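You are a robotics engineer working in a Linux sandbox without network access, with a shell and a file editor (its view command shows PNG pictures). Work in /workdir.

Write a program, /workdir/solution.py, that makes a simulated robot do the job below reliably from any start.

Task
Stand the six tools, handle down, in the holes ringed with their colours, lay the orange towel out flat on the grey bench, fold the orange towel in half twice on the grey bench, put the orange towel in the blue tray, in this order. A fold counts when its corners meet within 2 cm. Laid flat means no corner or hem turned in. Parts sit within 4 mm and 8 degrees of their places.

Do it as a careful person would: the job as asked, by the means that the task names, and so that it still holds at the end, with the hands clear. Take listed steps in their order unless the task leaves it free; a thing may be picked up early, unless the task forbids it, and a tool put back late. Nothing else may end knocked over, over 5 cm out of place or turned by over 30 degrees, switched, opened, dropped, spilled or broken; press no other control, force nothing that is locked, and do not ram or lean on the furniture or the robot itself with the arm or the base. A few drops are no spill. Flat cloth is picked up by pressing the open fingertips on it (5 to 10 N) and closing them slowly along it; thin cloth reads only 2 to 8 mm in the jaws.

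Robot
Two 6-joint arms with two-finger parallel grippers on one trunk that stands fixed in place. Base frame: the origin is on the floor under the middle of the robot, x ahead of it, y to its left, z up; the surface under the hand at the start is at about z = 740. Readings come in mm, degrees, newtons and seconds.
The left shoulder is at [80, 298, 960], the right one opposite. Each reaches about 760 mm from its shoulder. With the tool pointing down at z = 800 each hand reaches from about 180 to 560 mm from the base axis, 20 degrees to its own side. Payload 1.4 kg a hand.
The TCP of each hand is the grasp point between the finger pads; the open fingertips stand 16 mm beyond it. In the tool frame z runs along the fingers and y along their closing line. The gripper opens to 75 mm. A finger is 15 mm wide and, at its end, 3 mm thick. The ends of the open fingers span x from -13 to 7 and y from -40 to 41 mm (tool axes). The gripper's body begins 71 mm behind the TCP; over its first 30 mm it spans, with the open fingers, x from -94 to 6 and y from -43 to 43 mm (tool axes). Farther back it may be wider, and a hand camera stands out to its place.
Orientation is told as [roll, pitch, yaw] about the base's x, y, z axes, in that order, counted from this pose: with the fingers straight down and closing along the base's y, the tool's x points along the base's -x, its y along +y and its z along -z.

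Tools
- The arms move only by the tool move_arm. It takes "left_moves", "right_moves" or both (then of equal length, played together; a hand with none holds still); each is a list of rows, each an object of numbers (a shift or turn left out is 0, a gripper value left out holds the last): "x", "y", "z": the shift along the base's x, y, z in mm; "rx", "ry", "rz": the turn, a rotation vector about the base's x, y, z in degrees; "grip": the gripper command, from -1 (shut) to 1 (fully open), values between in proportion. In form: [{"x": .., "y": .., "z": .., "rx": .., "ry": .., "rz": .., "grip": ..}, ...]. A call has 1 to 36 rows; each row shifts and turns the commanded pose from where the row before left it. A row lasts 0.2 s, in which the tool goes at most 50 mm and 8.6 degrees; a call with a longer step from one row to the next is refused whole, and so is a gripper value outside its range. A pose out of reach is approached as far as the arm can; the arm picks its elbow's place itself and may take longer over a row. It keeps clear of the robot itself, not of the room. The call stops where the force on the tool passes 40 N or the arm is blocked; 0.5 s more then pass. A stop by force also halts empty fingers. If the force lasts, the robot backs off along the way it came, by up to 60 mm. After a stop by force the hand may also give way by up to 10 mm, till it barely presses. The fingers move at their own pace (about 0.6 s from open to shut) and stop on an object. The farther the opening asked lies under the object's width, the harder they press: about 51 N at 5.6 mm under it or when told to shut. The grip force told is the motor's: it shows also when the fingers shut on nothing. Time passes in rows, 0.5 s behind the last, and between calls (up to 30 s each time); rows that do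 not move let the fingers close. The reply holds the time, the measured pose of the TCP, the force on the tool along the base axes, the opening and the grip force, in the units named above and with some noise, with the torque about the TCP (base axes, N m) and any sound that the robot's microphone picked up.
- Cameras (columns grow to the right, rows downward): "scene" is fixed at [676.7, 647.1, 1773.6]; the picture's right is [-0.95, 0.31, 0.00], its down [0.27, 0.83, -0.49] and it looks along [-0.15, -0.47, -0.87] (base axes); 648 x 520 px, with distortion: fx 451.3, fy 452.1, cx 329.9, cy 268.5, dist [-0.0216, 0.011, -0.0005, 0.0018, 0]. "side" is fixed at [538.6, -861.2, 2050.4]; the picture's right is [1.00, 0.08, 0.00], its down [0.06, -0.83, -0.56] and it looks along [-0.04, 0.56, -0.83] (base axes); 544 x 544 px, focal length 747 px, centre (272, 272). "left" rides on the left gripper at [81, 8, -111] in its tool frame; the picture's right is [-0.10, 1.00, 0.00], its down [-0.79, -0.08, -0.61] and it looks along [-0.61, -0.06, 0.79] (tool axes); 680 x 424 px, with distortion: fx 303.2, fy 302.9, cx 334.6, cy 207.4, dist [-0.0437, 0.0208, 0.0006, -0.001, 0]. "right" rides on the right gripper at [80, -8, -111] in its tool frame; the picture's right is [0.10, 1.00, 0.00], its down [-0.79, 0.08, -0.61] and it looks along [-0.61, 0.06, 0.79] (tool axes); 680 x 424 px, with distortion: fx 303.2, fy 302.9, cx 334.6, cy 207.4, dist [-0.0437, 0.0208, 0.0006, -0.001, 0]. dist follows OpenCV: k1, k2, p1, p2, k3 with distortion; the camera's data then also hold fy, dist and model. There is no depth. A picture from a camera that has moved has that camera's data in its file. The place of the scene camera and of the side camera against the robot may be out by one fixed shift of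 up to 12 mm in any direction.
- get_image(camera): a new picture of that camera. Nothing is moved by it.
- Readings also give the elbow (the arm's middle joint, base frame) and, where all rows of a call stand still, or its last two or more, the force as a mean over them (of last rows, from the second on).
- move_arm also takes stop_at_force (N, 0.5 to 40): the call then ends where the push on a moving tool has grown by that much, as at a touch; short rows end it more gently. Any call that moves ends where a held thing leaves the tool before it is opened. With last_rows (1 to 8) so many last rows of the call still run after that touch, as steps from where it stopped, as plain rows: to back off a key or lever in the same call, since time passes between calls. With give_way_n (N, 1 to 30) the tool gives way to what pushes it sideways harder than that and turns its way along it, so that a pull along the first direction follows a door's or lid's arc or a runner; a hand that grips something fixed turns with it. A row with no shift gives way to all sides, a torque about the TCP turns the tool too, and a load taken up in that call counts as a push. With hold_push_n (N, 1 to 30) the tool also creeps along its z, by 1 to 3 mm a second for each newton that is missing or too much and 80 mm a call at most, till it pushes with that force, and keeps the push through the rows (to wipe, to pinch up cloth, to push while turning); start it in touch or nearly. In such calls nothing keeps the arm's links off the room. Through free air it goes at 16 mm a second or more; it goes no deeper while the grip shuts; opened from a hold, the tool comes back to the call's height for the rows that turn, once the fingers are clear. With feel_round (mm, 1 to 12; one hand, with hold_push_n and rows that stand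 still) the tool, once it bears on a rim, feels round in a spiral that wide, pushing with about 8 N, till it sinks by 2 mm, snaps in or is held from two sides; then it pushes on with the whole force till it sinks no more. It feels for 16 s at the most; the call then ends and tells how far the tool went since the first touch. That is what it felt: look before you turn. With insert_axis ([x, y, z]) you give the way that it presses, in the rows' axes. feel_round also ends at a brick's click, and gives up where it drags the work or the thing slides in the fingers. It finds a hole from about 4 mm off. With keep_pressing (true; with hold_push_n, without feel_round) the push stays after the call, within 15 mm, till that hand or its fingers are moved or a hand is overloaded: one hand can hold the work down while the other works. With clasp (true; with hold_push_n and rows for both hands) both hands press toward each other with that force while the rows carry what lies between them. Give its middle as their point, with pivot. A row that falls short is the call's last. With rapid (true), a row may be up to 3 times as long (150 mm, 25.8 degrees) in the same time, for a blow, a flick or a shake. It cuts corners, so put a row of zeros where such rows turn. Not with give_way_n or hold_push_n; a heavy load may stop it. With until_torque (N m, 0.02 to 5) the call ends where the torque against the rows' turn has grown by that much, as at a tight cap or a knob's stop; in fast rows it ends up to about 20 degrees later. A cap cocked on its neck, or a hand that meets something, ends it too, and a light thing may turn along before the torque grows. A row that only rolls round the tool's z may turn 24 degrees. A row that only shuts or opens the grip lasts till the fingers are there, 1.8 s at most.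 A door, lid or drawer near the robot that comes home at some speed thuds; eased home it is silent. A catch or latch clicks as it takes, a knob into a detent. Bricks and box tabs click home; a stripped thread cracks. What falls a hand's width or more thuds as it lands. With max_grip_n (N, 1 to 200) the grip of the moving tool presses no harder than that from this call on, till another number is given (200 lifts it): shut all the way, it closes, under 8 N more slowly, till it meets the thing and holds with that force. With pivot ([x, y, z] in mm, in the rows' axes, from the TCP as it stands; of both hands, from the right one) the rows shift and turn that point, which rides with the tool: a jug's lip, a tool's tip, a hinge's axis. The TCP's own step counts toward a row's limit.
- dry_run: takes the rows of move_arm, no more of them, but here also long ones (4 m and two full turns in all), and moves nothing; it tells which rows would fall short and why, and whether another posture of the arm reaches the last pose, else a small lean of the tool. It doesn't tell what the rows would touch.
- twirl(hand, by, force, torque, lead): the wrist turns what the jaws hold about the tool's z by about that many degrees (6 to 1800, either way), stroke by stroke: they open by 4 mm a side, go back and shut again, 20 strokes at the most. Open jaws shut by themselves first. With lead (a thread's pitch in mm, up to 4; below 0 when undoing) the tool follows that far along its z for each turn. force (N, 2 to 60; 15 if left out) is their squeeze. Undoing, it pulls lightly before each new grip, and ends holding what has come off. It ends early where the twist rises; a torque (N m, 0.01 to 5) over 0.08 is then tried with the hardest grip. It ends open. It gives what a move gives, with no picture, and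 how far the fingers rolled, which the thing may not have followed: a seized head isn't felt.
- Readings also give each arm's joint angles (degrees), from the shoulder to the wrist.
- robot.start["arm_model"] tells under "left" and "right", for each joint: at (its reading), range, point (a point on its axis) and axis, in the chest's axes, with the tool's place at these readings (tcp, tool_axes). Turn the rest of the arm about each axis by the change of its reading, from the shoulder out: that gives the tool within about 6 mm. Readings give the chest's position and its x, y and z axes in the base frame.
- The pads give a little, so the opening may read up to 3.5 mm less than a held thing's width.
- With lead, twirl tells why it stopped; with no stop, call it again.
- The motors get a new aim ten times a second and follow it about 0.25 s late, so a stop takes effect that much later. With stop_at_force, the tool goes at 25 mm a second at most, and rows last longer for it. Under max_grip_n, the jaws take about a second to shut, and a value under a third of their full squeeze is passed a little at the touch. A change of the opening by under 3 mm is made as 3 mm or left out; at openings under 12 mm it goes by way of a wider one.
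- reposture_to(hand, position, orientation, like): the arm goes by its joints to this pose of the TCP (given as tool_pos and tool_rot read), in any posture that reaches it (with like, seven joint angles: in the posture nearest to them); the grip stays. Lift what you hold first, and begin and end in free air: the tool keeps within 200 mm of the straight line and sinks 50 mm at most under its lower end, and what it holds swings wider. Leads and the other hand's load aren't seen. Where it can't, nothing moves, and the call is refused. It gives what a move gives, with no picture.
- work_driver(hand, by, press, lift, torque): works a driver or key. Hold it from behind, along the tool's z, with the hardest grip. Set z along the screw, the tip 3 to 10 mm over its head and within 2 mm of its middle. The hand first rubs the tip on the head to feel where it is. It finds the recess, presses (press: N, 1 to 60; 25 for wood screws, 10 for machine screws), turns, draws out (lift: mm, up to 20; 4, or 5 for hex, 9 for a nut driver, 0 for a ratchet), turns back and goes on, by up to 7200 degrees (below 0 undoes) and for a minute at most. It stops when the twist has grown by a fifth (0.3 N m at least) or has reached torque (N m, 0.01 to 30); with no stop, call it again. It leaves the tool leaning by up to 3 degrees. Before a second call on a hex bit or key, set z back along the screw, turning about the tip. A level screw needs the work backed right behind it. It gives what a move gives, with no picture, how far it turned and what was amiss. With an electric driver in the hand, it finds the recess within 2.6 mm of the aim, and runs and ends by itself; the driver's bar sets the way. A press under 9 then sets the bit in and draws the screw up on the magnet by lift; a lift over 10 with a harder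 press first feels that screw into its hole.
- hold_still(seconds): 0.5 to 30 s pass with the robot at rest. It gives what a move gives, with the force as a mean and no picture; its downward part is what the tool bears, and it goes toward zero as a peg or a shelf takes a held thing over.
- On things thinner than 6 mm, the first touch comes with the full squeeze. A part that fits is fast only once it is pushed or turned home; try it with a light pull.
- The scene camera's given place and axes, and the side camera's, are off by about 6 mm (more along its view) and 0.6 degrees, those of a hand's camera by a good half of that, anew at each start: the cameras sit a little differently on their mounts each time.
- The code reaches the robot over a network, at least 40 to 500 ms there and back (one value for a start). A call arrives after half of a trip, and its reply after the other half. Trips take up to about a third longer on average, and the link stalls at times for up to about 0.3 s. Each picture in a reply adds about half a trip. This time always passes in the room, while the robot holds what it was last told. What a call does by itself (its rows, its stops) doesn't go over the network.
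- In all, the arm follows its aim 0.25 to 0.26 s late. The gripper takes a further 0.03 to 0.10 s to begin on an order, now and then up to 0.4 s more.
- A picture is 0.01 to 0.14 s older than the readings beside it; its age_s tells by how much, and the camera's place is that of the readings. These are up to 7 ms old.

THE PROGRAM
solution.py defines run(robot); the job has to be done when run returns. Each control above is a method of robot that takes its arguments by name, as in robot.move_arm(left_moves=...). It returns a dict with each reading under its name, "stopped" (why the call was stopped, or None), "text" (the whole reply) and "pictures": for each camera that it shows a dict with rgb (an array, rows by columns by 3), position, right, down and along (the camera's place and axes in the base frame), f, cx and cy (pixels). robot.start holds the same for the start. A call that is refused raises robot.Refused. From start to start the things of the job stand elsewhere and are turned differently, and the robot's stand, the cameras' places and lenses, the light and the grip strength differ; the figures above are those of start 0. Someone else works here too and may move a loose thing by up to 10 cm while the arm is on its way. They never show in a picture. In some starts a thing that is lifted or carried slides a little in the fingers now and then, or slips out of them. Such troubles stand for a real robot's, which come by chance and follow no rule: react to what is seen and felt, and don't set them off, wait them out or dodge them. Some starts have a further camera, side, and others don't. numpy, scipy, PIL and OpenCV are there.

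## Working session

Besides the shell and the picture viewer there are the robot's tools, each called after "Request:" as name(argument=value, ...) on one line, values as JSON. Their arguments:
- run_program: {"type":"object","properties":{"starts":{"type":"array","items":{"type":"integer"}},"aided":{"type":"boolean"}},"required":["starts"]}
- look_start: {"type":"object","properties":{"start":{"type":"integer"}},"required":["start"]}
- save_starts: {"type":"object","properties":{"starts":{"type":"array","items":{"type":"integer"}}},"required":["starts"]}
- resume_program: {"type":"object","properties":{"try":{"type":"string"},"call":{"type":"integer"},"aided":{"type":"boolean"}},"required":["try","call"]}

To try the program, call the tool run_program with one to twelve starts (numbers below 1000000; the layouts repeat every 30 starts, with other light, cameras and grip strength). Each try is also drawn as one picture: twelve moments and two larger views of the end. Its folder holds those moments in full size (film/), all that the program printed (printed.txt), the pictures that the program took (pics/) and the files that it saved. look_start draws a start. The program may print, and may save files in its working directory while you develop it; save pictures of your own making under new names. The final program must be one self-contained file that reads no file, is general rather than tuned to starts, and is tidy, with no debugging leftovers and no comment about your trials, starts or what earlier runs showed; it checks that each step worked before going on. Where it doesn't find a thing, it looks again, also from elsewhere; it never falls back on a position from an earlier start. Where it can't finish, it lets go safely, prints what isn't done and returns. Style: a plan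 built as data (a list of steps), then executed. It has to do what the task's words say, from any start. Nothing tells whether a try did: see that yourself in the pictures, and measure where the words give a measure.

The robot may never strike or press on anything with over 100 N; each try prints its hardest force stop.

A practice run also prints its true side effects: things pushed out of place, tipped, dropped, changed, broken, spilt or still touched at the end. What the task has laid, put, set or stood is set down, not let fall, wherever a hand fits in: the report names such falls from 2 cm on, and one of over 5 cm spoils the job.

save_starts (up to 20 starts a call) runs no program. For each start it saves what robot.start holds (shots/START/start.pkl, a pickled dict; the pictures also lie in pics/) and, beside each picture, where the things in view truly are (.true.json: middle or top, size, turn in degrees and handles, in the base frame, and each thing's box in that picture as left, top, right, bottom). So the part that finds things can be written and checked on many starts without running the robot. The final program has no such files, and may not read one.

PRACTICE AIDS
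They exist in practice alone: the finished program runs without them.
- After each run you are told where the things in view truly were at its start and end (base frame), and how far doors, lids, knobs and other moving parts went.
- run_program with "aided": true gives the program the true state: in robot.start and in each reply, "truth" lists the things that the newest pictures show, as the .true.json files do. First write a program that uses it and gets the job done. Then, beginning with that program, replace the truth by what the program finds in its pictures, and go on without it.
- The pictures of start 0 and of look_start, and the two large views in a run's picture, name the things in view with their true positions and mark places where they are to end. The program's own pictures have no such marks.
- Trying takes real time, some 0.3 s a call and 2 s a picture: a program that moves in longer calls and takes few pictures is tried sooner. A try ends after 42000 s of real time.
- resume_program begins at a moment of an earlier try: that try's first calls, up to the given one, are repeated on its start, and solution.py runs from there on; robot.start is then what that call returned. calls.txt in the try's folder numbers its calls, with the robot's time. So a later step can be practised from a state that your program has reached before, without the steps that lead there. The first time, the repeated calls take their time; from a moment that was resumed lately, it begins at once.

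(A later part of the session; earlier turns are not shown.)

```bash
cd /workdir/dev; cat src/90_plan* src/50_survey*
```

```text
# ---------------------------------------------------------------- the plan
# A step's check, if it has one, tells from fresh views of the bench whether its result holds.

Step = namedtuple('Step', 'name action check tries')


def build_plan(scene):
    """The tools from the middle of the board outward, then the towel."""
    colours = sorted(COLOURS, key=lambda colour: abs(NOTCH_X[scene.board.notches[colour]] + 12))
    return [Step('stand the %s tool in its hole' % colour, partial(stand_tool, colour=colour), None, 1) for colour in colours] + [
        Step('lay the towel flat', lay_flat, lies_flat, 12),
        Step('fold the towel in half', partial(fold_over, fold=FIRST_FOLD), lies_halved, 12),
        Step('turn the towel lengthwise', turn_towel, lies_turned, 24),
        Step('fold the towel in half again', partial(fold_over, fold=SECOND_FOLD), partial(lies_folded, QUARTERED), 9),
        Step('put the towel in the tray', put_in_tray, lies_in_tray, 5),
        Step('put the tray back', return_tray, None, 2),
        Step('see that all tools stand', check_tools, None, 2)]


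def attempt(name, action, *arguments):
    """The result of an action, True if it has none, or False if it fails."""
    try:
        result = action(*arguments)
    except TROUBLES as trouble:
        print('Could not %s: %s.' % (name, trouble))
        LOG('TROUBLE', trouble, CORNERS(), '' if isinstance(trouble, Failure) else traceback.format_exc())
        return False
    return True if result is None else result


def inspect(scene):
    """Frees both hands and returns fresh views of the bench."""
    arms = list(scene.rig.arms.values())
    put_down(scene, arms)
    views = overview(scene, arms)
    DUMP('after', views)
    if fit_tray(scene, views[1:3]):
        scene.book_tray()
    return views


def execute(scene, plan):
    """Works through the plan, going back as far as a failed step has undone earlier ones; returns the steps left undone."""
    used, k, missed = dict.fromkeys(plan, 0), 0, 0
    while k < len(plan) and used[plan[k]] < plan[k].tries:
        step = plan[k]
        used[step] += 1
        LOG('STEP', step.name)
        worked = attempt(step.name, step.action, scene)
        if not step.check:
            k += worked
            CHECKPOINT(step.name, scene)
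            continue
        views = attempt('look at the bench', inspect, scene)
        if not views:
            withdraw(scene.rig)
            views = attempt('look at the bench', inspect, scene)
        if not views:
            break
        if worked and attempt('check the towel', step.check, scene, views):
            LOG('DONE', step.name, REPORT(), STACK())
            CHECKPOINT(step.name, scene)
            k, missed = k + 1, 0
        else:
            LOG('NOT DONE', step.name, REPORT(), STACK())
            CHECKPOINT('not ' + step.name, scene)
            if _STATE['t'] > VAR.get('until', 1e9): return plan[k:]
            missed += 1
            while plan[k - 1].check and not (missed < 4 and attempt('check the towel', plan[k - 1].check, scene, views)):
                k -= 1
    return plan[k:]


def run(robot):
    robot = Spy(robot); VAR.update(MAIN_VAR)
    scene = Scene(robot)
    if attempt('find the tools', survey, scene):
        CHECKPOINT('surveyed', scene)
        undone = [step.name for step in execute(scene, build_plan(scene))]
        if undone and scene.tray:
            attempt('put the tray back', return_tray, scene)
    else:
        undone = ['the whole job']
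    attempt('take the hands clear', withdraw, scene.rig)
    LOG('LEFT', undone, REPORT())
    print('Not done: %s.' % '; '.join(undone) if undone else 'All done.')


# ---------------------------------------------------------------- what stands on the bench

PLATFORM = (0, 0, 828), (168, 435, 35)  # middle and half size of the slab that the arms stand on
TRAY_HALF, TRAY_WALL, TRAY_TOP, TRAY_FLOOR = np.array([150.0, 120.0]), 6.0, 30.0, 4.0


def box_gap(points, centre, half):
    outside = abs(points - centre) - half
    return length(np.maximum(outside, 0)) + np.minimum(outside.max(-1), 0)


def tool_gap(points, handle):
    end, axis = handle
    s = np.clip((points - end) @ axis, 0, TOOL_LENGTH)
    return length(points - end - np.outer(s, axis)) - np.where(s > HANDLE_LENGTH + 15, HEAD_RADIUS, HANDLE_RADIUS)


def level_pose(xy, yaw):
    return at_height(xy, BENCH), rz(yaw)


class Fixture:
    """A rigid thing with a frame of its own, which pictures of its edges keep up to date."""
    middle = np.zeros(3)

    def __init__(self, pose):
        self.pose = pose

    @property
    def yaw(self):
        return heading(self.pose[1][:, 0])

    def to_base(self, points):
        return self.pose[0] + np.asarray(points, float) @ self.pose[1].T

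    def to_local(self, points):
        return (np.asarray(points, float) - self.pose[0]) @ self.pose[1]

    def placed(self, pose):
        return chain(self.pose, pose)

    def anchor(self, view, guesses=()):
        """The thing's frame as the view shows it, or None; it is sought where it was and at the guessed frames."""
        trials = [(self.pose, 3.0, 0.5, (6, 4, 3, 2)), (self.pose, 4.0, 0.5, (16, 10, 6, 4, 3, 2))]
        trials += [(guess, 12.0, 1.5, (12, 8, 5, 3, 2)) for guess in guesses]
        best = (None, None, 0, 0.0)
        for frame, shift, twist, reaches in trials:
            fit = fit_camera(view, chain(undo(frame), view.pose), np.repeat([shift, twist], 3), self.edges, reaches)
            best = max(best, fit, key=lambda f: f[2])
            if best[3] > 0.85:
                break
        pose, _, agree, share = best
        frame = chain(view.pose, undo(pose)) if agree >= 22 and share > 0.5 else None
        LOG('   anchor', type(self).__name__, view.name, agree, share, frame and frame[0] + frame[1] @ self.middle - self.to_base(self.middle))
        if frame and agree >= 50:
            R = rz(heading(frame[1][:, 0]))
            self.pose = frame[0] + (frame[1] - R) @ self.middle, R
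        return frame


class Board(Fixture):
    """The board: which tool belongs in which notch, and where the tools lie that do not stand yet."""

    def __init__(self, pose, notches):
        super().__init__(pose)
        self.notches = notches
        self.lying = {colour: self.in_notch(colour) for colour in COLOURS}

    def in_notch(self, colour):
        return np.array([NOTCH_X[self.notches[colour]], HANDLE_END_Y, NOTCH_Z]), np.array([0.0, -1.0, 0.0])

    def edges(self, eye):
        return board_edges(eye, self.lying)

    def gap(self, points, but=None):
        points = self.to_local(points)
        return np.min([box_gap(points, (0, 0, 0), (*BOARD_HALF, BOARD_TOP))] + [box_gap(points, (-40, y, 0), (130, 4, RAIL_TOP)) for y in RAIL_Y]
                      + [tool_gap(points, handle) for colour, handle in self.lying.items() if colour != but], axis=0)


class Stand(Fixture):
    """The stand, in the frame that the board has while the stand is at its place on it."""
    middle = np.array([STAND_X, 0.0, STAND_TOP])

    def __init__(self, pose, rings):
        super().__init__(pose)
        self.rings, self.filled = rings, set()

    def hole(self, colour):
        return hole_place(self.rings[colour])

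    def in_hole(self, colour):
        return self.hole(colour) - HOLE_DEPTH * UP, UP

    def edges(self, eye):
        return stand_edges(eye, self.rings)

    def gap(self, points):
        points = self.to_local(points)
        return np.min([box_gap(points, (STAND_X, 0, 0), (*STAND_HALF, STAND_TOP))] + [tool_gap(points, self.in_hole(c)) for c in self.filled], axis=0)


class Tray(Fixture):
    """The tray, in a frame on the bench under its middle, x along its length; its place is x, y and heading."""

    def __init__(self, place):
        super().__init__(level_pose(place, place[2]))
        self.place, self.corners = np.array(place, float), rectangle(self.pose[0], place[2], TRAY_HALF)

    def is_near(self, other, distance, angle):
        return length(self.pose[0] - other.pose[0]) < distance and abs(wrap(self.yaw - other.yaw, 180)) < angle

    def gap(self, points):
        points = self.to_local(points)
        wall = abs(box_gap(points[:, :2], 0, TRAY_HALF - TRAY_WALL / 2)) - TRAY_WALL / 2
        return np.maximum(wall, points[:, 2] - TRAY_TOP)


class Scene:
    """The robot and all that is known about the bench."""

    def __init__(self, robot):
        self.rig = Rig(robot)
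        self.board = self.stand = self.tray = None
        self.workplace = np.array([260.0, 0.0])  # the middle of the flat towel's near hem
        self.tray_moved = np.zeros(3)  # the shift and turn that the robot has given the tray
        self.tray_booked = None  # the tray as it was last seen from afar; close views place it a little differently
        self.tray_touched = False  # whether the robot may have moved it since
        self.towel = None  # its corners, while it lies flat or folded
        self.pickups = 0  # how often it was taken up as a heap
        self.holds = {}  # for each hand with cloth, its axes while the cloth runs from it along the base's x

    def book_tray(self):
        if self.tray_touched:
            self.tray_moved += self.tray.place - self.tray_booked.place
            self.tray_moved[2] = wrap(self.tray_moved[2], 180)
        self.tray_booked, self.tray_touched = self.tray, False

    @property
    def tray_home(self):
        """The tray as it would stand without the robot's doing."""
        return Tray(self.tray_booked.place - self.tray_moved)

    def gap(self, points, but=None):
        """How far each point is from the rigid things on the bench."""
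        return np.min([self.board.gap(points, but)] + [thing.gap(points) for thing in (self.stand, self.tray) if thing and thing is not but], axis=0)

    def clearance(self, points, but=None):
        """The least distance of these points from the bench and the rigid things on it."""
        return min(points[:, 2].min() - BENCH, self.gap(points, but).min())

    def room(self, arm, pose, opening, other=None, but=None):
        """The least distance of an arm from the things, the robot and the other arm; the fingertips may touch the bench."""
        centres, radii = body_of(arm.side, pose, opening)
        gaps = np.minimum(self.gap(centres, but), box_gap(centres, *PLATFORM))
        behind_tips = (centres - pose[0]) @ pose[1][:, 2] < -20
        room = min((gaps - radii).min(), centres[behind_tips, 2].min() - BENCH)
        if other is not None:
            others, sizes = body_of(-arm.side, other, 45)
            apart = cdist(centres, others) - radii[:, None] - sizes
            room = min(room, apart.min() - 6, apart[1:4].min() - 20, apart[:, 1:4].min() - 20)
        return room


# ---------------------------------------------------------------- finding the board and calibrating on it

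def viewing_pose(arm, target, distance, yaw, roll=0.0):
    """A hand pose that shows the target in the free upper half of the picture, as nearly from above as the arm allows."""
    for lean in range(0, 70, 4):
        R = hand_axes(yaw, lean, roll)
        pose = target - distance * R @ unit([-0.43, 0, 0.9]) - R @ arm.mount()[0], R
        if arm.slack(pose) > 6 and pose[0][0] > 200 and pose[0][2] > BENCH + 120:
            return pose
    return None


def sight_board(view, board, stand):
    """The camera's pose against the untouched board from this picture alone, with its information matrix, or None."""
    marks = {c: np.array([end + s * axis for s in np.linspace(8, HANDLE_LENGTH - 8, 8)] + [stand.hole(c) + 10 * along(a) for a in range(0, 360, 60)])
             for c, (end, axis) in board.lying.items() if c != 'black'}
    pose = align_colours(view, chain(undo(board.pose), view.pose), marks)
    for spread, reaches in (((10.0, 1.5), (8, 5, 3) if view.name in SIDES else (4, 3)), ((30.0, 4.0), (3, 2))):
        pose, information, agree, share = fit_camera(view, pose, np.repeat(spread, 3), lambda eye: np.hstack([board.edges(eye), stand.edges(eye)]), reaches)
    LOG('  sight', view.name, agree, share)
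    return (pose, information) if agree > 70 and share > 0.7 else None


def calibrate(rig, place, sightings, fingertips):
    """Fits the board's place, the arms' errors and the fixed cameras to all sightings of the board at once."""
    names = list(rig.arms) + list(rig.fixed)
    spreads = [ARM_ERROR_SPREAD if name in rig.arms else np.repeat([6.0, 0.5], 3) for name in names]
    cuts = np.cumsum([3] + [len(s) for s in spreads])[:-1]
    floor = np.diag(np.repeat([0.7, 0.15], 3) ** 2)
    weights = [np.linalg.cholesky(np.linalg.inv(3 * np.linalg.inv(information) + floor)).T for _, _, information in sightings]

    def misfit(x):
        place, *errors = np.split(x, cuts)
        errors, trial = dict(zip(names, errors)), undo(level_pose(place, place[2]))
        out = [x[3:] / np.concatenate(spreads)]
        for (view, seen, _), weight in zip(sightings, weights):
            e = errors[view.name]
            if view.name in rig.arms:
                arm = rig.arms[view.name]
                pose = chain(trial, arm.camera(forward(arm.side, arm.true_joints(*view.joints, e)), e))
            else:
                pose = chain(trial, nudged(view.pose, e))
            out.append(weight @ np.append(pose[0] - seen[0], turn_of(pose[1] @ seen[1].T)))
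        for view, tips in fingertips:
            out.append((view.project(FINGERTIPS, rig.arms[view.name].mount(errors[view.name])) - tips).ravel() / 0.8)
        return np.concatenate(out)

    solved = least_squares(misfit, np.append(place, np.zeros(sum(map(len, spreads)))), loss='soft_l1', f_scale=2.0, max_nfev=25)
    misses = length(solved.fun[len(solved.x) - 3:][:6 * len(sightings)].reshape(-1, 6))
    if misses.max() > 8 and len(sightings) > 6:
        return calibrate(rig, place, [s for s, miss in zip(sightings, misses) if miss < misses.max()], fingertips)
    place, *errors = np.split(solved.x, cuts)
    return level_pose(place, place[2]), dict(zip(names, errors)), solved.fun


def rest_pose(arm):
    """Raised at its own side, out of the cameras' and the other arm's way."""
    return np.array([260.0, 400.0 * arm.side, 1020.0]), hand_axes(25 * arm.side, 20)


def look_at(rig, arm, target, distance, swerve=0.0):
    """A picture of the target from above by this hand, or None if it is out of the arm's range."""
    poses = (viewing_pose(arm, target, distance, heading(target - arm_base(arm.side)) + swerve - more * arm.side) for more in (0, 45, 90))
    pose = next((pose for pose in poses if pose), None)
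    if pose is None:
        return None
    rig.move({arm: [raised(arm.pose, max(pose[0][2] - arm.pose[0][2], 0)), (at_height(pose[0], max(pose[0][2], BENCH + 215)), pose[1])]}, straight=False, rest=4)
    return rig.look(arm.name)


def withdraw(rig):
    """Raises both hands and takes them to their rest."""
    rig.move({arm: [raised(arm.pose, max(BENCH + 215 - arm.pose[0][2], 0))] for arm in rig.arms.values()}, rest=0)
    rig.move({arm: [rest_pose(arm)] for arm in rig.arms.values()}, straight=False, rest=3)


# Looks at the board by each hand: the place along it, the distance, the hand's heading and its roll.
SURVEY_SHOTS = {'left': ((-20, 330, 0, 0), (20, 260, -45, 10), (60, 250, 30, -12), (-60, 260, 85, 0), (10, 250, 70, -25), (0, 280, 110, 15)),
                'right': ((-20, 430, 55, 0), (30, 380, 25, 20), (0, 380, 95, -10), (-30, 420, 75, 15), (0, 400, 45, -15), (20, 330, 65, 5))}


def locate_board(rig):
    """The rough frame of the board, from the fixed cameras and, if need be, from several places of the left hand."""
    views = [rig.look(name) for name in list(rig.fixed) + ['left']]
    for xy in ((430, 280), (430, 80), (560, 400), None):
        place, yaw, score = max((search_board(view) for view in views), key=lambda found: found[2])
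        if score > 0.45 or xy is None and score > 0.3:
            return level_pose(place, yaw), views
        views += [view for view in [xy and look_at(rig, rig.left, at_height(xy, BENCH), 400)] if view]
    raise Failure('the tool board is not in view')


def survey(scene):
    """Finds the board, reads its colours, looks at it from several sides with each hand, and calibrates."""
    rig = scene.rig
    rig.move({arm: [rest_pose(arm)] for arm in rig.arms.values()}, straight=False, openings=dict.fromkeys(rig.arms.values(), FULL_OPENING), rest=3)
    for attempt in range(3):
        frame, views = locate_board(rig)
        for arm in (rig.right, rig.left):
            for x, distance, yaw, roll in SURVEY_SHOTS[arm.name]:
                pose = viewing_pose(arm, frame[0] + frame[1] @ [x, 0, NOTCH_Z], distance - 25 * attempt, yaw + 7 * attempt, roll)
                if pose is not None:
                    rig.move({arm: [pose]}, straight=False, rest=4)
                    views.append(rig.look(arm.name))
            if arm is rig.right:
                rig.move({arm: [rest_pose(arm)]}, straight=False)
        if learn_from(scene, views) or attempt == 2 and scene.board:
            return
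        withdraw(rig)
    raise Failure('the tool board cannot be made out')


def learn_from(scene, views):
    """Reads the colours' order and calibrates; tells whether each hand saw the board often enough."""
    rig = scene.rig
    found = [(view, *search_board(view)) for view in views if view.name == 'left']
    place = np.median([(*xy, yaw) for _, xy, yaw, _ in found], axis=0)
    amounts = sum(score * (length(xy - place[:2]) < 25) * read_colours(view, xy, yaw) for view, xy, yaw, score in found)
    board, stand = Board(level_pose(place, place[2]), assign_colours(amounts[:, :6])), Stand(None, assign_colours(amounts[:, 6:]))
    sightings = [(view, *seen) for view in views for seen in [sight_board(view, board, stand)] if seen]
    counts = [sum(view.name == name for view, _, _ in sightings) for name in SIDES]
    if counts[0] < 2:
        return False
    fingertips = []
    for arm in rig.arms.values():
        own = [view for view in views if view.name == arm.name]
        tips = find_fingertips(own) if len(own) > 3 else None
        if tips is not None and length(tips - own[0].project(FINGERTIPS, arm.given_mount)).max() < 30:
            fingertips.append((own[0], tips))
    board.pose, errors, fun = calibrate(rig, place, sightings, fingertips)
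    stand.pose, scene.board, scene.stand = board.pose, board, stand
    for name, error in errors.items():
        if name in rig.arms:
            rig.arms[name].errors = error
        else:
            rig.fixed[name] = nudged(rig.fixed[name], error)
    LOG('survey', len(views), ''.join(v.name[0] for v, _, _ in sightings), len(fingertips), board.pose[0], board.yaw, 'cost', (fun ** 2).sum(), len(fun), errors)
    return min(counts) >= 3
```

```bash
cd /workdir/dev; sed -n 1,110p src/60_tools.py; cat p5.py
```

```text
# ---------------------------------------------------------------- standing the tools
# A handle is given as (end, axis): the middle of its free end, and the direction from there to the head.

GRASP_LEAN, GRASP_OPENING, LET_GO_OPENING = 22.0, 34.0, 26.0
# A handle that meets the near rim slides in as the wrist yields, one on the far rim jams: so aim a little short.
HOLE_AIM = np.array([-0.6, 0.0, 0.0])


def handle_in(frame, handle):
    return frame[0] + frame[1] @ handle[0], frame[1] @ handle[1]


def handle_scores(views, colour, ends, axes, first=2.0):
    """For each of many handles, how well the views show its colour on it, from first on, and none around it: 1 at best."""
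    s = np.arange(first, HANDLE_LENGTH - 1, 3.0)
    total = count = 0
    for view in views:
        mask = cv2.GaussianBlur(colour_mask(view, colour).astype(np.float32), (0, 0), 0.8)
        side = unit(np.cross(axes, ends - view.pose[0]))[:, None]

        def amount(image, stations, offsets):
            return sum(sample(image, view.project(ends[:, None] + stations[:, None] * axes[:, None] + o * side)).sum(1) for o in offsets) / len(offsets)

        shown = amount(view.free, s, (-3.5, 0, 3.5))
        beyond = np.array([-3.0, -6, -9, HANDLE_LENGTH + 4, HANDLE_LENGTH + 8])[0 if first < 5 else 3:]
        total = total + 1.5 * amount(mask, s, (-3.5, 0, 3.5)) - 0.5 * shown - amount(mask, s, (-10, 10)) - amount(mask, beyond, (0,))
        count = count + shown
    return total / max(count.max(), 8)


def fit_handle(views, colour, handle, frame, spread, with_end=True):
    """Fits a handle to the edges in the views; spread tells its freedom in the frame's axes. Also tells the share of edges that agree."""
    middle = handle[0] + HANDLE_LENGTH / 2 * handle[1]

    def trial(x):
        axis = turn(frame @ x[3:]) @ handle[1]
        return middle + frame @ x[:3] - HANDLE_LENGTH / 2 * axis, axis

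    def edges_in(view, x):
        outline = Outline()
        outline.handle(*trial(x), view.pose[0], colour, 20, with_end)
        return outline.arrays()

    x = np.zeros(6)
    for reach in (7, 4, 3, 2):
        matches = [match_edges(view, view.pose, edges_in(view, x), reach, reach > 2) for view in views]

        def misfit(y):
            across = np.concatenate([((view.project(edges_in(view, y)[0][found]) - uv) * normal).sum(1)
                                     for view, (uv, normal, found) in zip(views, matches)]) / max(reach / 5, 0.5)
            return np.concatenate([np.sign(across) * np.sqrt(np.log1p(across ** 2)), y / spread])

        solved = least_squares(misfit, x, method='lm', max_nfev=60)
        x = solved.x
    in_view = sum(view.sees(edges_in(view, x)[0]).sum() for view in views)
    return trial(x), (abs(solved.fun[:-6]) < 1.3).sum() / max(in_view, 20)


def lying_handle(views, colour, middle, yaw):
    """The handle that lies near this middle and heading, from two views or more; or None."""
    rng = np.random.default_rng(0)
    mean, spread = np.array([*middle, yaw, 0.0]), np.array([9, 9, 12, 6, 7.0])
    for _ in range(6):
        x = mean + spread * rng.standard_normal((1200, 5))
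        axes = np.column_stack([np.cos(np.radians(x[:, 3])), np.sin(np.radians(x[:, 3])), np.tan(np.radians(x[:, 4]))])
        axes = unit(axes)
        scores = handle_scores(views, colour, x[:, :3] - HANDLE_LENGTH / 2 * axes, axes)
        elite = x[np.argsort(scores)[-40:]]
        mean, spread = elite.mean(0), 1.3 * elite.std(0) + 0.2
    k = scores.argmax()
    middle, axis = x[k, :3], axes[k]

    def head_shows(way):
        line = middle + np.outer(np.arange(4.0, 32, 2) + HANDLE_LENGTH / 2, way)
        side = 17 * unit(np.cross(way, UP))
        shown = [sample(v.lab, v.project(np.array([line - side / 6, line, line + side / 6, line - side, line + side]))) for v in views]
        return np.mean([length(s[:3, None] - s[None, 3:]).min(1).mean() for s in shown])

    axis = max((axis, -axis), key=head_shows)
    (end, axis), share = fit_handle(views, colour, (middle - HANDLE_LENGTH / 2 * axis, axis), np.eye(3), np.full(6, 3.0))
    LOG('  candidate', middle, yaw, scores[k], share, end, axis * 57.3)
    above_bench = min(end[2], end[2] + HANDLE_LENGTH * axis[2]) > BENCH - 4
    return (end, axis) if scores[k] > 0.45 and share > 0.55 and above_bench else None


def find_fixtures(scene):
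    """Looks for the stand and the board anew; returns the views."""
    rig, board, stand = scene.rig, scene.board, scene.stand
    withdraw(rig)
    views = [rig.look(name) for name in rig.fixed]
    found = set()
    for fixture, shift, swerve in ((stand, 0, 20), (board, 0, -20), (stand, -90, 40), (stand, 90, -30)):
        if fixture not in found:
            view = look_at(rig, rig.left, fixture.to_base(fixture.middle + [0, shift, 0]), 360, swerve)
            if view:
                views.append(view)
                if stand.anchor(view, [level_pose(*search_stand(view, stand.rings))]):
                    found.add(stand)
                if board.anchor(view, [stand.pose, level_pose(*search_board(view)[:2])]):
                    found.add(board)
    if stand not in found:
        raise Failure('the stand is not in view')
    return views


def likely_places(scene, colour, views):
    """Middles and headings at which a tool may lie: in its notch, where the views show its colour, and where further views do."""
    end, axis = handle_in(scene.board.pose, scene.board.in_notch(colour))
from env import *
import re
LOG=lambda *a:None
def plan_grasp2(scene, colour, handle, stations):
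    end, axis = handle; arm = scene.rig.left
    level = along(heading(axis))
    points = np.vstack([gripper_points(GRASP_OPENING), gripper_points(2 * HANDLE_RADIUS)])
    best = (-4.0, None)
    for roll in (0, -8, 8, -16, 16, -24, 24, -34, 34):
        tilt = swing_onto(level, axis) @ turn(roll * level)
        R = tilt @ hand_axes(heading(axis), -GRASP_LEAN)
        for station in stations:
            for height in (4, 7, 10, 12):
                pose = end + station * axis + height * tilt @ UP, R
                reach = min(scene.rig.left.slack(raised(pose, up)) for up in (0, 60))
                if reach > 2:
                    room = scene.clearance(pose[0] + points @ R.T, but=colour)
                    c,r=body_of(1,pose,34); wr=(scene.stand.gap(c[:9])-r[:9]).min()
                    merit = min(room, 3.5) + 0.2 * min(reach, 10) - 0.03 * abs(roll) - 0.3 * height + 0.06 * (station - stations[0]) + 0.3*min(wr-8,0)
                    best = max(best, (merit, pose, room, reach, roll, station, height, wr), key=lambda b: b[0])
    return best
for d in sorted(glob.glob('/workdir/runs/085_start*')):
  L=open(d+'/log.txt').read(); n=re.search(r'#(\d+) checkpoint surveyed',L)[1]
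  for order in ((3,4,5,2,1,0),):
    scene,_=load(d+'/cp_%s.pkl'%n); board,stand=scene.board,scene.stand; out=''
    for k in order:
        colour=[c for c in COLOURS if board.notches[c]==k][0]
        handle=handle_in(board.pose,board.lying[colour]); b=plan_grasp2(scene,colour,handle,(50,56,62,68))
        if b[1] is None: out+=' NONE'; continue
        held=handle_in(undo(b[1]),handle); del board.lying[colour]
        pts=gripper_points(LET_GO_OPENING)
        def cl(dp):
            p=stand.placed(upright_pose(held,stand.hole(colour)-dp*UP)); return scene.clearance(p[0]+pts@p[1].T)
        deep=next((dp for dp in range(31,0,-1) if cl(dp)>2.5),0)
        out+=' | n%d h%d room %.1f roll %d st %d ht %d wr %d deep %d'%(k,stand.rings[colour],b[2],b[4],b[5],b[6],b[7],deep); stand.filled.add(colour)
    print(d[-3:],"|".join(out.split("|")[3:5]))
```

```bash
cd /workdir/dev; cat src/76_fold.py src/72_tray.py
```

```text
# ---------------------------------------------------------------- folding the towel
# A state of the towel: its height at the near, right, far and left side, the bounds of its length (along x) and width,
# how far a corner may be missing, the area that creases may cover, and the corners at which folded corners have to meet.

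State = namedtuple('State', 'heights least most lack creases meeting')
SPREAD = State((LAYER,) * 4, (345, 270), (430, 315), 20, np.inf, ())
FLAT = State((LAYER,) * 4, (398, 285), (430, 312), 14, 400, ())
HALVED = State((16, 12, 12, 12), (188, 275), (225, 328), 24, np.inf, (2, 3))
TURNED = State((12, 12, 12, 16), (275, 188), (328, 225), 24, np.inf, (1, 2))
QUARTERED = State((24, 22, 22, 26), (132, 178), (172, 230), 34, np.inf, (2,))
CORNERS_MEET = 20.0
PEER_DISTANCE = 178.0

HEM_INSET = 21.0
HOVER = 60.0  # the height from which a hand looks at its corner
# A fold: the state before it; how far the hands lean and roll for the pinch, how deep and hard they take the hem and how far they go along with it;
# how high they draw the hem, the length that is laid over, how far they roll to lay it down and how far they may part;
# and where each hand ends, ahead and to the left of the place on the far hem that matches its grip.
Fold = namedtuple('Fold', 'state lean opening depth force follow lift radius roll stretch ends release')
# The first fold lays its upper layer a little to the left, which the thickness of the second takes back.
FIRST_FOLD = Fold(FLAT, 8.0, 54.0, 42.0, 4.0, 0.0, 250.0, 168.0, 0.0, 25.0, {'left': (-38, 15, 0), 'right': (-45, 10, 0)}, ((12, 6), (52, 8), (58, 80)))
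SECOND_FOLD = Fold(TURNED, 21.0, 62.0, 53.0, 8.0, 28.0, 116.0, 111.0, 15.0, 8.0, {'left': (-37, -3, 0), 'right': (-38, -5, 0)}, ((22, 0), (26, 14), (62, 14), (66, 80)))
OWN_CORNERS = {'left': (0, 3), 'right': (1, 2)}  # the near and the far one


def peer(scene, arm, target, direction, yaw):
    """A close view of a target along a direction, with the hand's heading as near to yaw as it can be."""
    other, options = scene.rig.other(arm), []
    for swerve in range(-180, 180, 15):
        R = swing_onto(-UP, direction) @ hand_axes(yaw + swerve, -17)
        options.append((0.5 * abs(swerve), (target - PEER_DISTANCE * direction - R @ arm.mount()[0], R)))
    cost, pose = cheapest(scene, arm, options, FULL_OPENING, rest_pose(other))
    LOG('   peer', arm.name, target, direction, yaw, cost, yaw_of(pose[1]), arm.slack(pose), scene.room(arm, pose, FULL_OPENING))
    if cost > 150:
        return None
    travel(scene, {arm: pose, other: rest_pose(other)}, {arm: FULL_OPENING}, rest=4)
    return look(scene, arm.name, (target[:2] - 90, target[:2] + 90))


def layer_corners(view, corner, outward, top):
    """Seen from above, the corner of the uppermost layer, which ends where the shading steps, and the ends of what stands out under it."""
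    plan = Plan(corner[:2] - 75, corner[:2] + 75, 0.5)
    shading = plan.lay(view, np.log(view.rgb[..., :2].astype(np.float32).sum(2) + 10), top)
    fine, coarse = (np.dstack(np.gradient(cv2.GaussianBlur(shading, (0, 0), s), plan.cell)) for s in (1.6, 5.6))
    steps = length(fine - coarse)
    stack = (plan.lay(view, view.towel.astype(np.float32), top) > 0.5) & (length(plan.xy - corner[:2]) < 75)
    if stack.sum() < 2000:
        raise Failure('its corner is not in view')
    even = steps < max(3.5 * np.median(steps[stack]), 0.008)
    upper, points = largest_patch(cv2.morphologyEx((stack & even).astype(np.uint8), cv2.MORPH_OPEN, disc(6)) > 0), []
    for mask, swerve in ((upper, 0), (stack, -28), (stack, 0), (stack, 28)):
        out = plan.xy[mask] @ along(outward + swerve)[:2]
        points.append(plan.xy[mask][out > out.max() - 1].mean(0))
    points[0] += 4 * along(outward)[:2]
    return np.array(points)


def corner_gap(scene, arm, corner, outward, floor, top, slants=()):
    """How far the corners that lie stacked at one corner of the towel are apart."""
    view = peer(scene, arm, at_height(corner, top), -UP, outward + 180)
    if view is None:
        return np.inf
    points = layer_corners(view, corner, outward, top)
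    views = [view] + [peer(scene, arm, at_height(points[2], (floor + top) / 2), np.cos(np.radians(dip)) * along(outward + a) - np.sin(np.radians(dip)) * UP, outward + a) for a, dip in slants]
    DUMP('peer', (views, corner, outward, floor, top, slants, np.array(STACK())))
    LOG('  PEER', _STATE['n'], arm.name, floor, top, cdist(points, points).max(), STACK())
    return cdist(points, points).max()


def lies_as(state, scene, views):
    """Whether the towel lies as a full, smooth rectangle of this state's size; notes its corners."""
    footprint = towel_footprint(views, BENCH + np.mean(state.heights) / 2)
    box = footprint.box()
    if box is None:
        return False
    scene.towel, seen, share = fit_towel(views, box, state.heights, 0.08)
    sizes = sizes_of(scene.towel).reshape(2, 2)[:, ::-1]
    lack, creased = footprint.lack_at(scene.towel), footprint.creased_within(scene.towel, 0)
    LOG('  slab', scene.towel.astype(int).tolist(), sizes.ravel().round(), share, 'lack', lack, 'creased', creased, CORNERS())
    return (sizes > state.least).all() and (sizes < state.most).all() and share > 0.68 and lack.max() < state.lack and creased < state.creases


def lies_folded(state, scene, views):
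    """Whether the towel lies in this state, with its corners meeting."""
    if not lies_as(state, scene, views):
        return False
    gaps = [corner_gap(scene, scene.rig.left if k in OWN_CORNERS['left'] else scene.rig.right, scene.towel[k], frame_yaw(scene.towel) + 135 + 90 * k,
                       BENCH, BENCH + state.heights[2] + 2, ((135, 32), (135, 20)) if state is QUARTERED else ()) for k in state.meeting]
    LOG('  GAPS', np.array(gaps), STACK())
    return max(gaps) < CORNERS_MEET


def sight_corner(view, state, corners, k):
    """One of the towel's corners, refitted to the rims close by it."""
    uv = rim_of(view, view.towel, view.tray)
    close = length(view.on_level(uv, BENCH + LAYER)[:, :2] - corners[k]) < 80
    fitted, seen, share = fit_slab([(view, uv[close])], corners, state.heights, 1.0)
    LOG('  corner', view.name, k, fitted[k], fitted[k] - corners[k], seen, share)
    return at_height(fitted[k] if min(seen[k], seen[k - 1]) > 20 else corners[k], BENCH)


def sight_towel(scene, arm, state, k):
    """One of the towel's corners and the heading of its sides, as the hand above that corner sees them."""
    view = look(scene, arm.name)
    DUMP('hover', [view])
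    corners, seen, share = fit_towel([view], scene.towel, state.heights, 0.15)
    LOG('  sight', arm.name, (corners - scene.towel).round().tolist(), seen, share)
    if share < 0.55 or min(seen[k], seen[k - 1]) < 30 or length(corners - scene.towel).min() > 22:
        raise Failure('the towel has moved')
    return sight_corner(view, state, corners, k), frame_yaw(corners)


def check_grips(scene, grips, opening):
    for arm, pose in grips.items():
        if arm.slack(pose) < 0 or scene.room(arm, pose, opening) < 3:
            raise Failure('the %s hand cannot get at the towel' % arm.name)


def hem_axes(fold, arm, ahead, roll=0.0):
    return turn(roll * along(ahead + 90)) @ hand_axes(ahead - 90 * arm.side, fold.lean)


def take_hem(scene, fold):
    """Pinches the near hem by its corners; returns the heading across it, and how far from its side of the towel each hand has it."""
    arms, ahead = scene.rig.arms.values(), heading(scene.towel[1] - scene.towel[0]) + 90

    def grips_at(corners):
        grips = {arm: tips_at(corner + rz(ahead) @ [fold.depth - fold.opening / 2, -arm.side * HEM_INSET, 0], hem_axes(fold, arm, ahead, -3)) for arm, corner in corners.items()}
        check_grips(scene, grips, fold.opening)
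        return grips

    grips = grips_at({arm: at_height(scene.towel[OWN_CORNERS[arm.name][0]], BENCH) for arm in arms})
    travel(scene, {arm: raised(grip, HOVER) for arm, grip in grips.items()}, dict.fromkeys(arms, fold.opening), rest=4)
    corners = {arm: sight_towel(scene, arm, fold.state, OWN_CORNERS[arm.name][0])[0] for arm in arms}
    if fold.state is FLAT: ORDER()
    pinch(scene.rig, {arm: (pose, shifted(pose, fold.follow * along(ahead))) for arm, pose in grips_at(corners).items()}, fold.opening, fold.force)
    check_holding(arms)
    LOG('  held', *[x for arm in arms for x in ((tips_of(arm.pose) - corners[arm]) @ rz(ahead), arm.width)], STACK())
    return ahead, {arm: (tips_of(arm.pose) - corners[arm]) @ along(ahead + 90) for arm in arms}


def sight_hem(scene, fold, arm, middle, ahead):
    """The last strip of what lies on the bench ahead of the hands, as this hand sees it; None if its hem does not lie clean."""
    view = look(scene, arm.name)
    DUMP('apex', [view])
    footprint, width = towel_footprint([view]), sizes_of(scene.towel)[2]
    forth, across = ((footprint.cells - middle[:2]) @ rz(ahead)[:2, :2]).T
    if (abs(across) < width / 2).sum() < 500:
        return None
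    strip = rectangle(middle + (np.percentile(forth[abs(across) < width / 2], 99) - 45) * along(ahead), ahead, (45, width / 2))
    corners, seen, share = fit_towel([view], strip, fold.state.heights, 0.12)
    lack = footprint.lack_at(corners[2:])
    LOG('  apex', arm.name, arm.width, corners[2:].round().tolist(), (corners - strip)[2:].round().tolist(), seen, share, 'lack', lack, CORNERS())
    return corners if seen[2] > 60 and lack.max() < 6 + fold.state.lack else None


def fold_over(scene, fold):
    """Lifts the near hem, which draws the far one into reach, and lays it onto that one, each hand by the sight of its own corner."""
    rig, arms = scene.rig, scene.rig.arms.values()
    ahead, insets = take_hem(scene, fold)
    held = {arm: at_height(tips_of(arm.pose), BENCH) for arm in arms}
    middle, gap = sum(held.values()) / 2, length(held[rig.left] - held[rig.right])

    def carry_hem(points, way, speed):
        carry_cloth(scene, {arm: [(point + s * along(ahead) + z * UP, hem_axes(fold, arm, ahead, roll)) for s, z, roll in way] for arm, point in points.items()}, speed, rest=4)

    def ends_for(corners):
        ends = {arm: corner + rz(ahead) @ fold.ends[arm.name] + insets[arm] * along(ahead + 90) for arm, corner in corners.items()}
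        ends[rig.left] -= max(length(ends[rig.left] - ends[rig.right]) - gap - fold.stretch, 0) * along(ahead + 90)
        return ends

    back = np.clip(scene.workplace[0] + 12 - middle[0], -70, 10)
    carry_hem({arm: point + 3 * arm.side * along(ahead + 90) for arm, point in held.items()}, [(0, 60, 0), (back, fold.lift, 0), (back, fold.radius, 0)], 110)
    strips = [strip for arm in arms for strip in [sight_hem(scene, fold, arm, middle, ahead)] if strip is not None]
    if not strips:
        raise Failure('the far hem does not lie clean')
    strip = np.mean(strips, 0)
    ahead = heading(strip[3] - strip[2]) - 90
    carry_hem(ends_for({arm: at_height(strip[OWN_CORNERS[arm.name][1]], BENCH) for arm in arms}), [(-0.84 * fold.radius, 1.02 * fold.radius, 0), (-45, HOVER, fold.roll)], 90)
    views = [look(scene, arm.name) for arm in arms]
    DUMP('near', views)
    ends = ends_for({arm: sight_corner(view, fold.state, strip, OWN_CORNERS[arm.name][1]) for arm, view in zip(arms, views)})
    carry_hem(ends, [(0, 10 + fold.state.heights[2], fold.roll)], 60)
    LOG('  before', *[x for arm in ends for x in (tips_of(arm.pose) - ends[arm], arm.width)], STACK())
    rig.settle({arm: tips_at(end + (10 + fold.state.heights[2]) * UP, arm.pose[1]) for arm, end in ends.items()}, 2.0, 16 * UP, (1, 1, 0.3), tries=3)
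    LOG('  down', *[x for arm in ends for x in (ends[arm][:2], (tips_of(arm.pose) - ends[arm]), arm.width)], 'gap', gap, length(ends[rig.left] - ends[rig.right]), STACK())
    let_go(scene, dict.fromkeys(arms, [s * along(ahead) + z * UP for s, z in fold.release]), 50)


def lies_halved(scene, views):
    return lies_as(TURNED, scene, views) or lies_folded(HALVED, scene, views)


def turning_left(scene):
    """The turn and the shift that bring the halved towel lengthwise onto the workplace."""
    corners, sizes = scene.towel, sizes_of(scene.towel)
    angle = wrap(-frame_yaw(corners) + 90 * (sizes[0] > sizes[1]) + 45, 180) - 45
    return angle, scene.workplace + [TOWEL_WIDTH / 2 + 12, 0] - corners.mean(0)


def lies_turned(scene, views):
    if not lies_as(TURNED, scene, views):
        return False
    angle, shift = turning_left(scene)
    return abs(angle) < 10 and -30 < shift[0] < 20 and abs(shift[1]) < 30


def turn_towel(scene):
    """Slides the halved towel round by two fingertips until it lies lengthwise."""
    angle, shift = turning_left(scene)
    middle, radius = at_height(scene.towel.mean(0), BENCH + 2 * LAYER), 120.0
    start, angle = 33 - angle, 1.05 * angle
    LOG('  TURN', angle, shift, start, STACK())
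    slide(scene, {arm: [(middle + s * at_height(shift, 0) + arm.side * (radius + s * abs(angle) / 30) * along(start + s * angle), hand_axes(start + s * angle - 85))
                        for s in np.linspace(0, 1, 2 + int(abs(angle) / 18))] for arm in scene.rig.arms.values()})


# ---------------------------------------------------------------- putting the towel in the tray
# The folded towel is carried by the corner at which its own four corners lie, so that these cannot part.

Hold = namedtuple('Hold', 'across opening depth follow side run')
HANG_HEIGHT = 272.0
HOLD = Hold(90.0, 64.0, 56.0, 27.0, 30.0, 20.0)
# The way by which it is laid down: the distance from where the hand ends, the height, and the hand's roll.
LANDING = (190, HANG_HEIGHT, 12), (180, 200, 12), (120, 150, 12), (50, 80, 15), (10, 35, 20), (0, 14, 20)


def packet_axes(inward, lean, roll):
    """The right hand's axes across the folded towel's corner, rolled so that the outer finger stands lower."""
    return turn(-roll * along(inward + 90)) @ hand_axes(inward - 90, lean)


def packet_grip(scene, corner, inward):
    """The least lean with which the right hand reaches the folded towel's corner, and its poses as it begins to close and as it ends."""
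    arm, point = scene.rig.right, corner + rz(inward) @ [HOLD.depth - HOLD.opening / 2, HOLD.side, 0]
    for lean in (6, 12, 18, 24, 30):
        grip = (tips_at(point + HOLD.opening / 2 * np.sin(np.radians(14)) * UP, packet_axes(inward, lean, 14)),
                tips_at(point + HOLD.follow * along(inward), packet_axes(inward, lean, 30)))
        if min(map(arm.slack, grip)) > 6:
            break
    check_grips(scene, {arm: raised(grip[0], 4)}, HOLD.opening)
    return lean, grip


def take_packet(scene):
    """Pinches the folded towel by its open corner, with the outer finger on the bench, and lifts it until it hangs; returns the hand's lean."""
    rig, arm = scene.rig, scene.rig.right
    _, grip = packet_grip(scene, at_height(scene.towel[2], BENCH), frame_yaw(scene.towel) + HOLD.across)
    travel(scene, {arm: raised(grip[0], 80), rig.left: rest_pose(rig.left)}, {arm: HOLD.opening}, rest=4)
    corner, yaw = sight_towel(scene, arm, QUARTERED, 2)
    inward = yaw + HOLD.across
    lean, grip = packet_grip(scene, corner, inward)
    pinch(rig, {arm: grip}, HOLD.opening, 9.0)
    check_holding([arm])
    tips = tips_of(arm.pose)
    LOG('  HELD', arm.width, lean, (tips - corner) @ rz(inward), ((STACK() - tips) @ rz(inward)).round().tolist())
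    carry_cloth(scene, {arm: [(tips + s * along(inward + HOLD.run) + z * UP, packet_axes(inward, lean, 12)) for s, z in ((10, 60), (60, 150), (110, HANG_HEIGHT))]}, speed=100, rest=2)
    LOG('  HUNG', arm.width, ((STACK() - tips_of(arm.pose)) @ rz(inward)).round().tolist())
    return lean


def lay_packet(scene, frame, lean, way, rest):
    """Takes the hanging towel along a part of the way by which it comes to lie lengthwise about the origin of a frame."""
    grip = np.array([-94, -75, TRAY_FLOOR]) + rz(HOLD.across - 90) @ [HOLD.depth - HOLD.opening / 2 + HOLD.follow - 6, HOLD.side, 0]
    arm, end, inward = scene.rig.right, frame[0] + frame[1] @ grip, heading(frame[1][:, 0]) + HOLD.across - 90
    carry_cloth(scene, {arm: [(end + s * along(inward + HOLD.run) + z * UP, packet_axes(inward, lean, roll)) for s, z, roll in way]}, speed=100, rest=rest)
    LOG('  IN', arm.width, (tips_of(arm.pose) - end) @ rz(inward), ((STACK() - end) @ rz(inward)).round().tolist())
    return inward


def put_in_tray(scene):
    """Lays the folded towel into the tray, which is looked at anew while the towel hangs over it."""
    rig = scene.rig
    lean = take_packet(scene)
    lay_packet(scene, scene.tray.pose, lean, LANDING[:1], 4)
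    views = [look(scene, name) for name in ['right', *rig.fixed]]
    DUMP('lifted', views)
    fit_tray(scene, views)
    scene.tray_touched = True
    inward = lay_packet(scene, scene.tray.pose, lean, LANDING, 2)
    let_go(scene, {rig.right: [s * along(inward) + z * UP for s, z in ((-10, 10), (-50, 22), (-56, 90))]}, 50)


def lies_in_tray(scene, views):
    """Whether the towel lies within the tray's walls and has kept its shape, as seen from above."""
    find_tray(scene, views[1:3])
    look_at(scene.rig, scene.rig.right, scene.tray.pose[0], 400)
    views = [look(scene, 'right')]
    DUMP('intray', views)
    fit_tray(scene, views)
    footprint = towel_footprint(views, BENCH + 22)
    box = footprint.box()
    if box is None:
        return False
    beyond, sizes = np.percentile(outside_sides(scene.tray.corners, footprint.cells).max(1), 99.5), np.sort(sizes_of(box)[:2])
    LOG('  in tray', footprint.area, sizes, footprint.area / sizes.prod(), beyond, scene.tray.to_local(at_height(box.mean(0), BENCH)), frame_yaw(box) - scene.tray.yaw, scene.tray.pose[0], scene.tray.yaw, CORNERS())
    if beyond > 2 or (sizes < QUARTERED.least).any() or (sizes > np.add(QUARTERED.most, 12)).any() or footprint.area < 0.78 * sizes.prod():
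        return False
    gap = corner_gap(scene, scene.rig.right, box[1], frame_yaw(box) - 135, BENCH + TRAY_FLOOR, BENCH + TRAY_FLOOR + 24, ((135, 30), (180, 34), (225, 36)))
    LOG('  TRAY GAP', gap, frame_yaw(box), STACK())
    return gap < CORNERS_MEET


# ---------------------------------------------------------------- making room between the board and the tray

WALL_OPENING = 40.0
NEAREST_TRAY = 400.0  # nearer to the robot, the hand has no room to lay the towel into it


def find_tray(scene, views):
    """Finds the tray in the views or, failing that, from several places of the right hand."""
    for xy in ((450, -320), (330, -300), (560, -330), (450, -150), (450, -480), None):
        if fit_tray(scene, views):
            return scene.book_tray()
        views = [look(scene, 'right')] if xy and look_at(scene.rig, scene.rig.right, at_height(xy, BENCH), 430) else []
    raise Failure('the tray is not in view')


def wall_grip(scene, goal, towel):
    """The hand's pose, in the tray's frame, that takes a wall clear of the towel and can take it to the goal."""
    tray, arm, options = scene.tray, scene.rig.right, []
    for normal, (out, half) in zip((0, 90, 180, 270), (TRAY_HALF, TRAY_HALF[::-1]) * 2):
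        for s in np.arange(-120, 121, 20):
            point = (out - TRAY_WALL / 2) * along(normal) + s * along(normal + 90)
            near_towel = (length(towel.cells - tray.to_base(point)[:2]) < 45).any()
            options += [(0.15 * abs(s) + 0.6 * abs(lean) + 15 * (normal % 180 == 0) + 100 * near_towel, tips_at(point + 13 * UP, hand_axes(normal + yaw, lean)))
                        for yaw in (-90, 90) for lean in (0, 10, 20, 30, -10) if abs(s) < half - 25]
    for _, grip in sorted(options, key=lambda option: option[0]):
        poses = [raised(chain(frame, grip), lift) for frame in (tray.pose, goal) for lift in (0, 70)]
        if all(arm.slack(pose) > SLACK_WANTED for pose in poses) and all(scene.room(arm, pose, WALL_OPENING, but=tray) > 12 for pose in poses):
            return grip
    raise Failure('the hand cannot get at the tray')


def shift_tray(scene, goal, towel):
    """Slides the tray by its wall to the goal."""
    rig, arm, before = scene.rig, scene.rig.right, scene.tray
    change = np.append(goal.place[:2] - before.place[:2], wrap(goal.yaw - before.yaw, 180))
    grip = wall_grip(scene, Tray(before.place + change).pose, towel)
    travel(scene, {arm: raised(scene.tray.placed(grip), 70)}, {arm: WALL_OPENING}, rest=4)
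    view = look(scene, 'right')
    DUMP('wall', [view])
    seen = fit_tray(scene, [view]) or fit_tray(scene, [view] + [look(scene, name) for name in rig.fixed])
    if not seen or length(scene.tray.pose[0] - before.pose[0]) > 40 or abs(scene.tray.yaw - before.yaw) > 10:
        raise Failure('the tray has moved')
    tray, goal, scene.tray_touched = scene.tray, Tray(scene.tray.place + change), True
    rig.move({arm: [raised(tray.placed(grip), 30)]}, speed=90, rest=2)
    rig.settle({arm: raised(tray.placed(grip), 30)}, 2.5, tries=2)
    rig.move({arm: [tray.placed(grip)]}, speed=50, rest=2)
    rig.grip([arm], [26, 13, 0], rest=2)
    LOG('  wall', arm.width, grip[0], goal.place, arm.force)
    if 0.8 < arm.width < 9:
        held = chain(undo(arm.pose), tray.pose)
        rig.move({arm: [raised(chain(goal.pose, undo(held)), 2)]}, speed=60, rest=3)
        middle, axes = chain(arm.pose, held)
        scene.tray = Tray((*middle[:2], heading(axes[:, 0])))
    let_go(scene, {arm: [2 * UP, 70 * UP]}, 30)


def plan_workplace(scene):
    """Chooses where the towel is to lie; returns the tray as it has to stand for that."""
    board, home = scene.board.to_base(board_outline()), scene.tray_home
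    left, right = min(board[:, 1].min(), scene.stand.to_base(box_corners((STAND_X - 27, -110, 0), (STAND_X + 27, 110, 0)))[:, 1].min()), home.corners[:, 1].max()
    half = TOWEL_WIDTH / 2
    y = min(left - half - 28, max(right + half + 62, 0))
    scene.workplace = np.array([np.clip(min(board[:, 0].min(), home.corners[:, 0].min()) + 8, 245, 272), y])
    LOG('workplace', scene.workplace, left, right, 'moved', scene.tray_moved, TRUTH('blue tray') and (TRUTH('blue tray')['centre'], TRUTH('blue tray')['yaw']))
    x = max(home.place[0], NEAREST_TRAY)
    if right < y - half - 48:
        return Tray((x, *home.place[1:]))
    return Tray((x, min(y - half - 62 - TRAY_HALF[1], home.place[1]), 0))


def make_room(scene):
    """Sees to it that the towel has room to lie flat; returns fresh views of the bench."""
    rig = scene.rig
    for tries in range(5):
        views = overview(scene, [rig.left, rig.right])
        DUMP('over', views)
        find_tray(scene, views[1:3])
        goal = plan_workplace(scene)
        if scene.tray.corners[:, 1].max() < scene.workplace[1] - TOWEL_WIDTH / 2 - 42 and (tries or scene.tray.is_near(goal, 32, 15)):
            return views
        try:
            shift_tray(scene, goal, towel_footprint(views))
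        except Failure as failure:
            LOG('TROUBLE', failure)
    raise Failure('the tray leaves no room for the towel')


def return_tray(scene):
    """Puts the tray back if it had to make much room, or was dragged."""
    rig = scene.rig
    for _ in range(5):
        views = overview(scene, [rig.right])
        find_tray(scene, views[:2])
        LOG('  home', scene.tray_moved)
        if scene.tray.is_near(scene.tray_home, 22, 12):
            return
        try:
            shift_tray(scene, scene.tray_home, towel_footprint(views, BENCH + 15))
        except Failure as failure:
            LOG('TROUBLE', failure)
    raise Failure('the tray is not back in its place')
```

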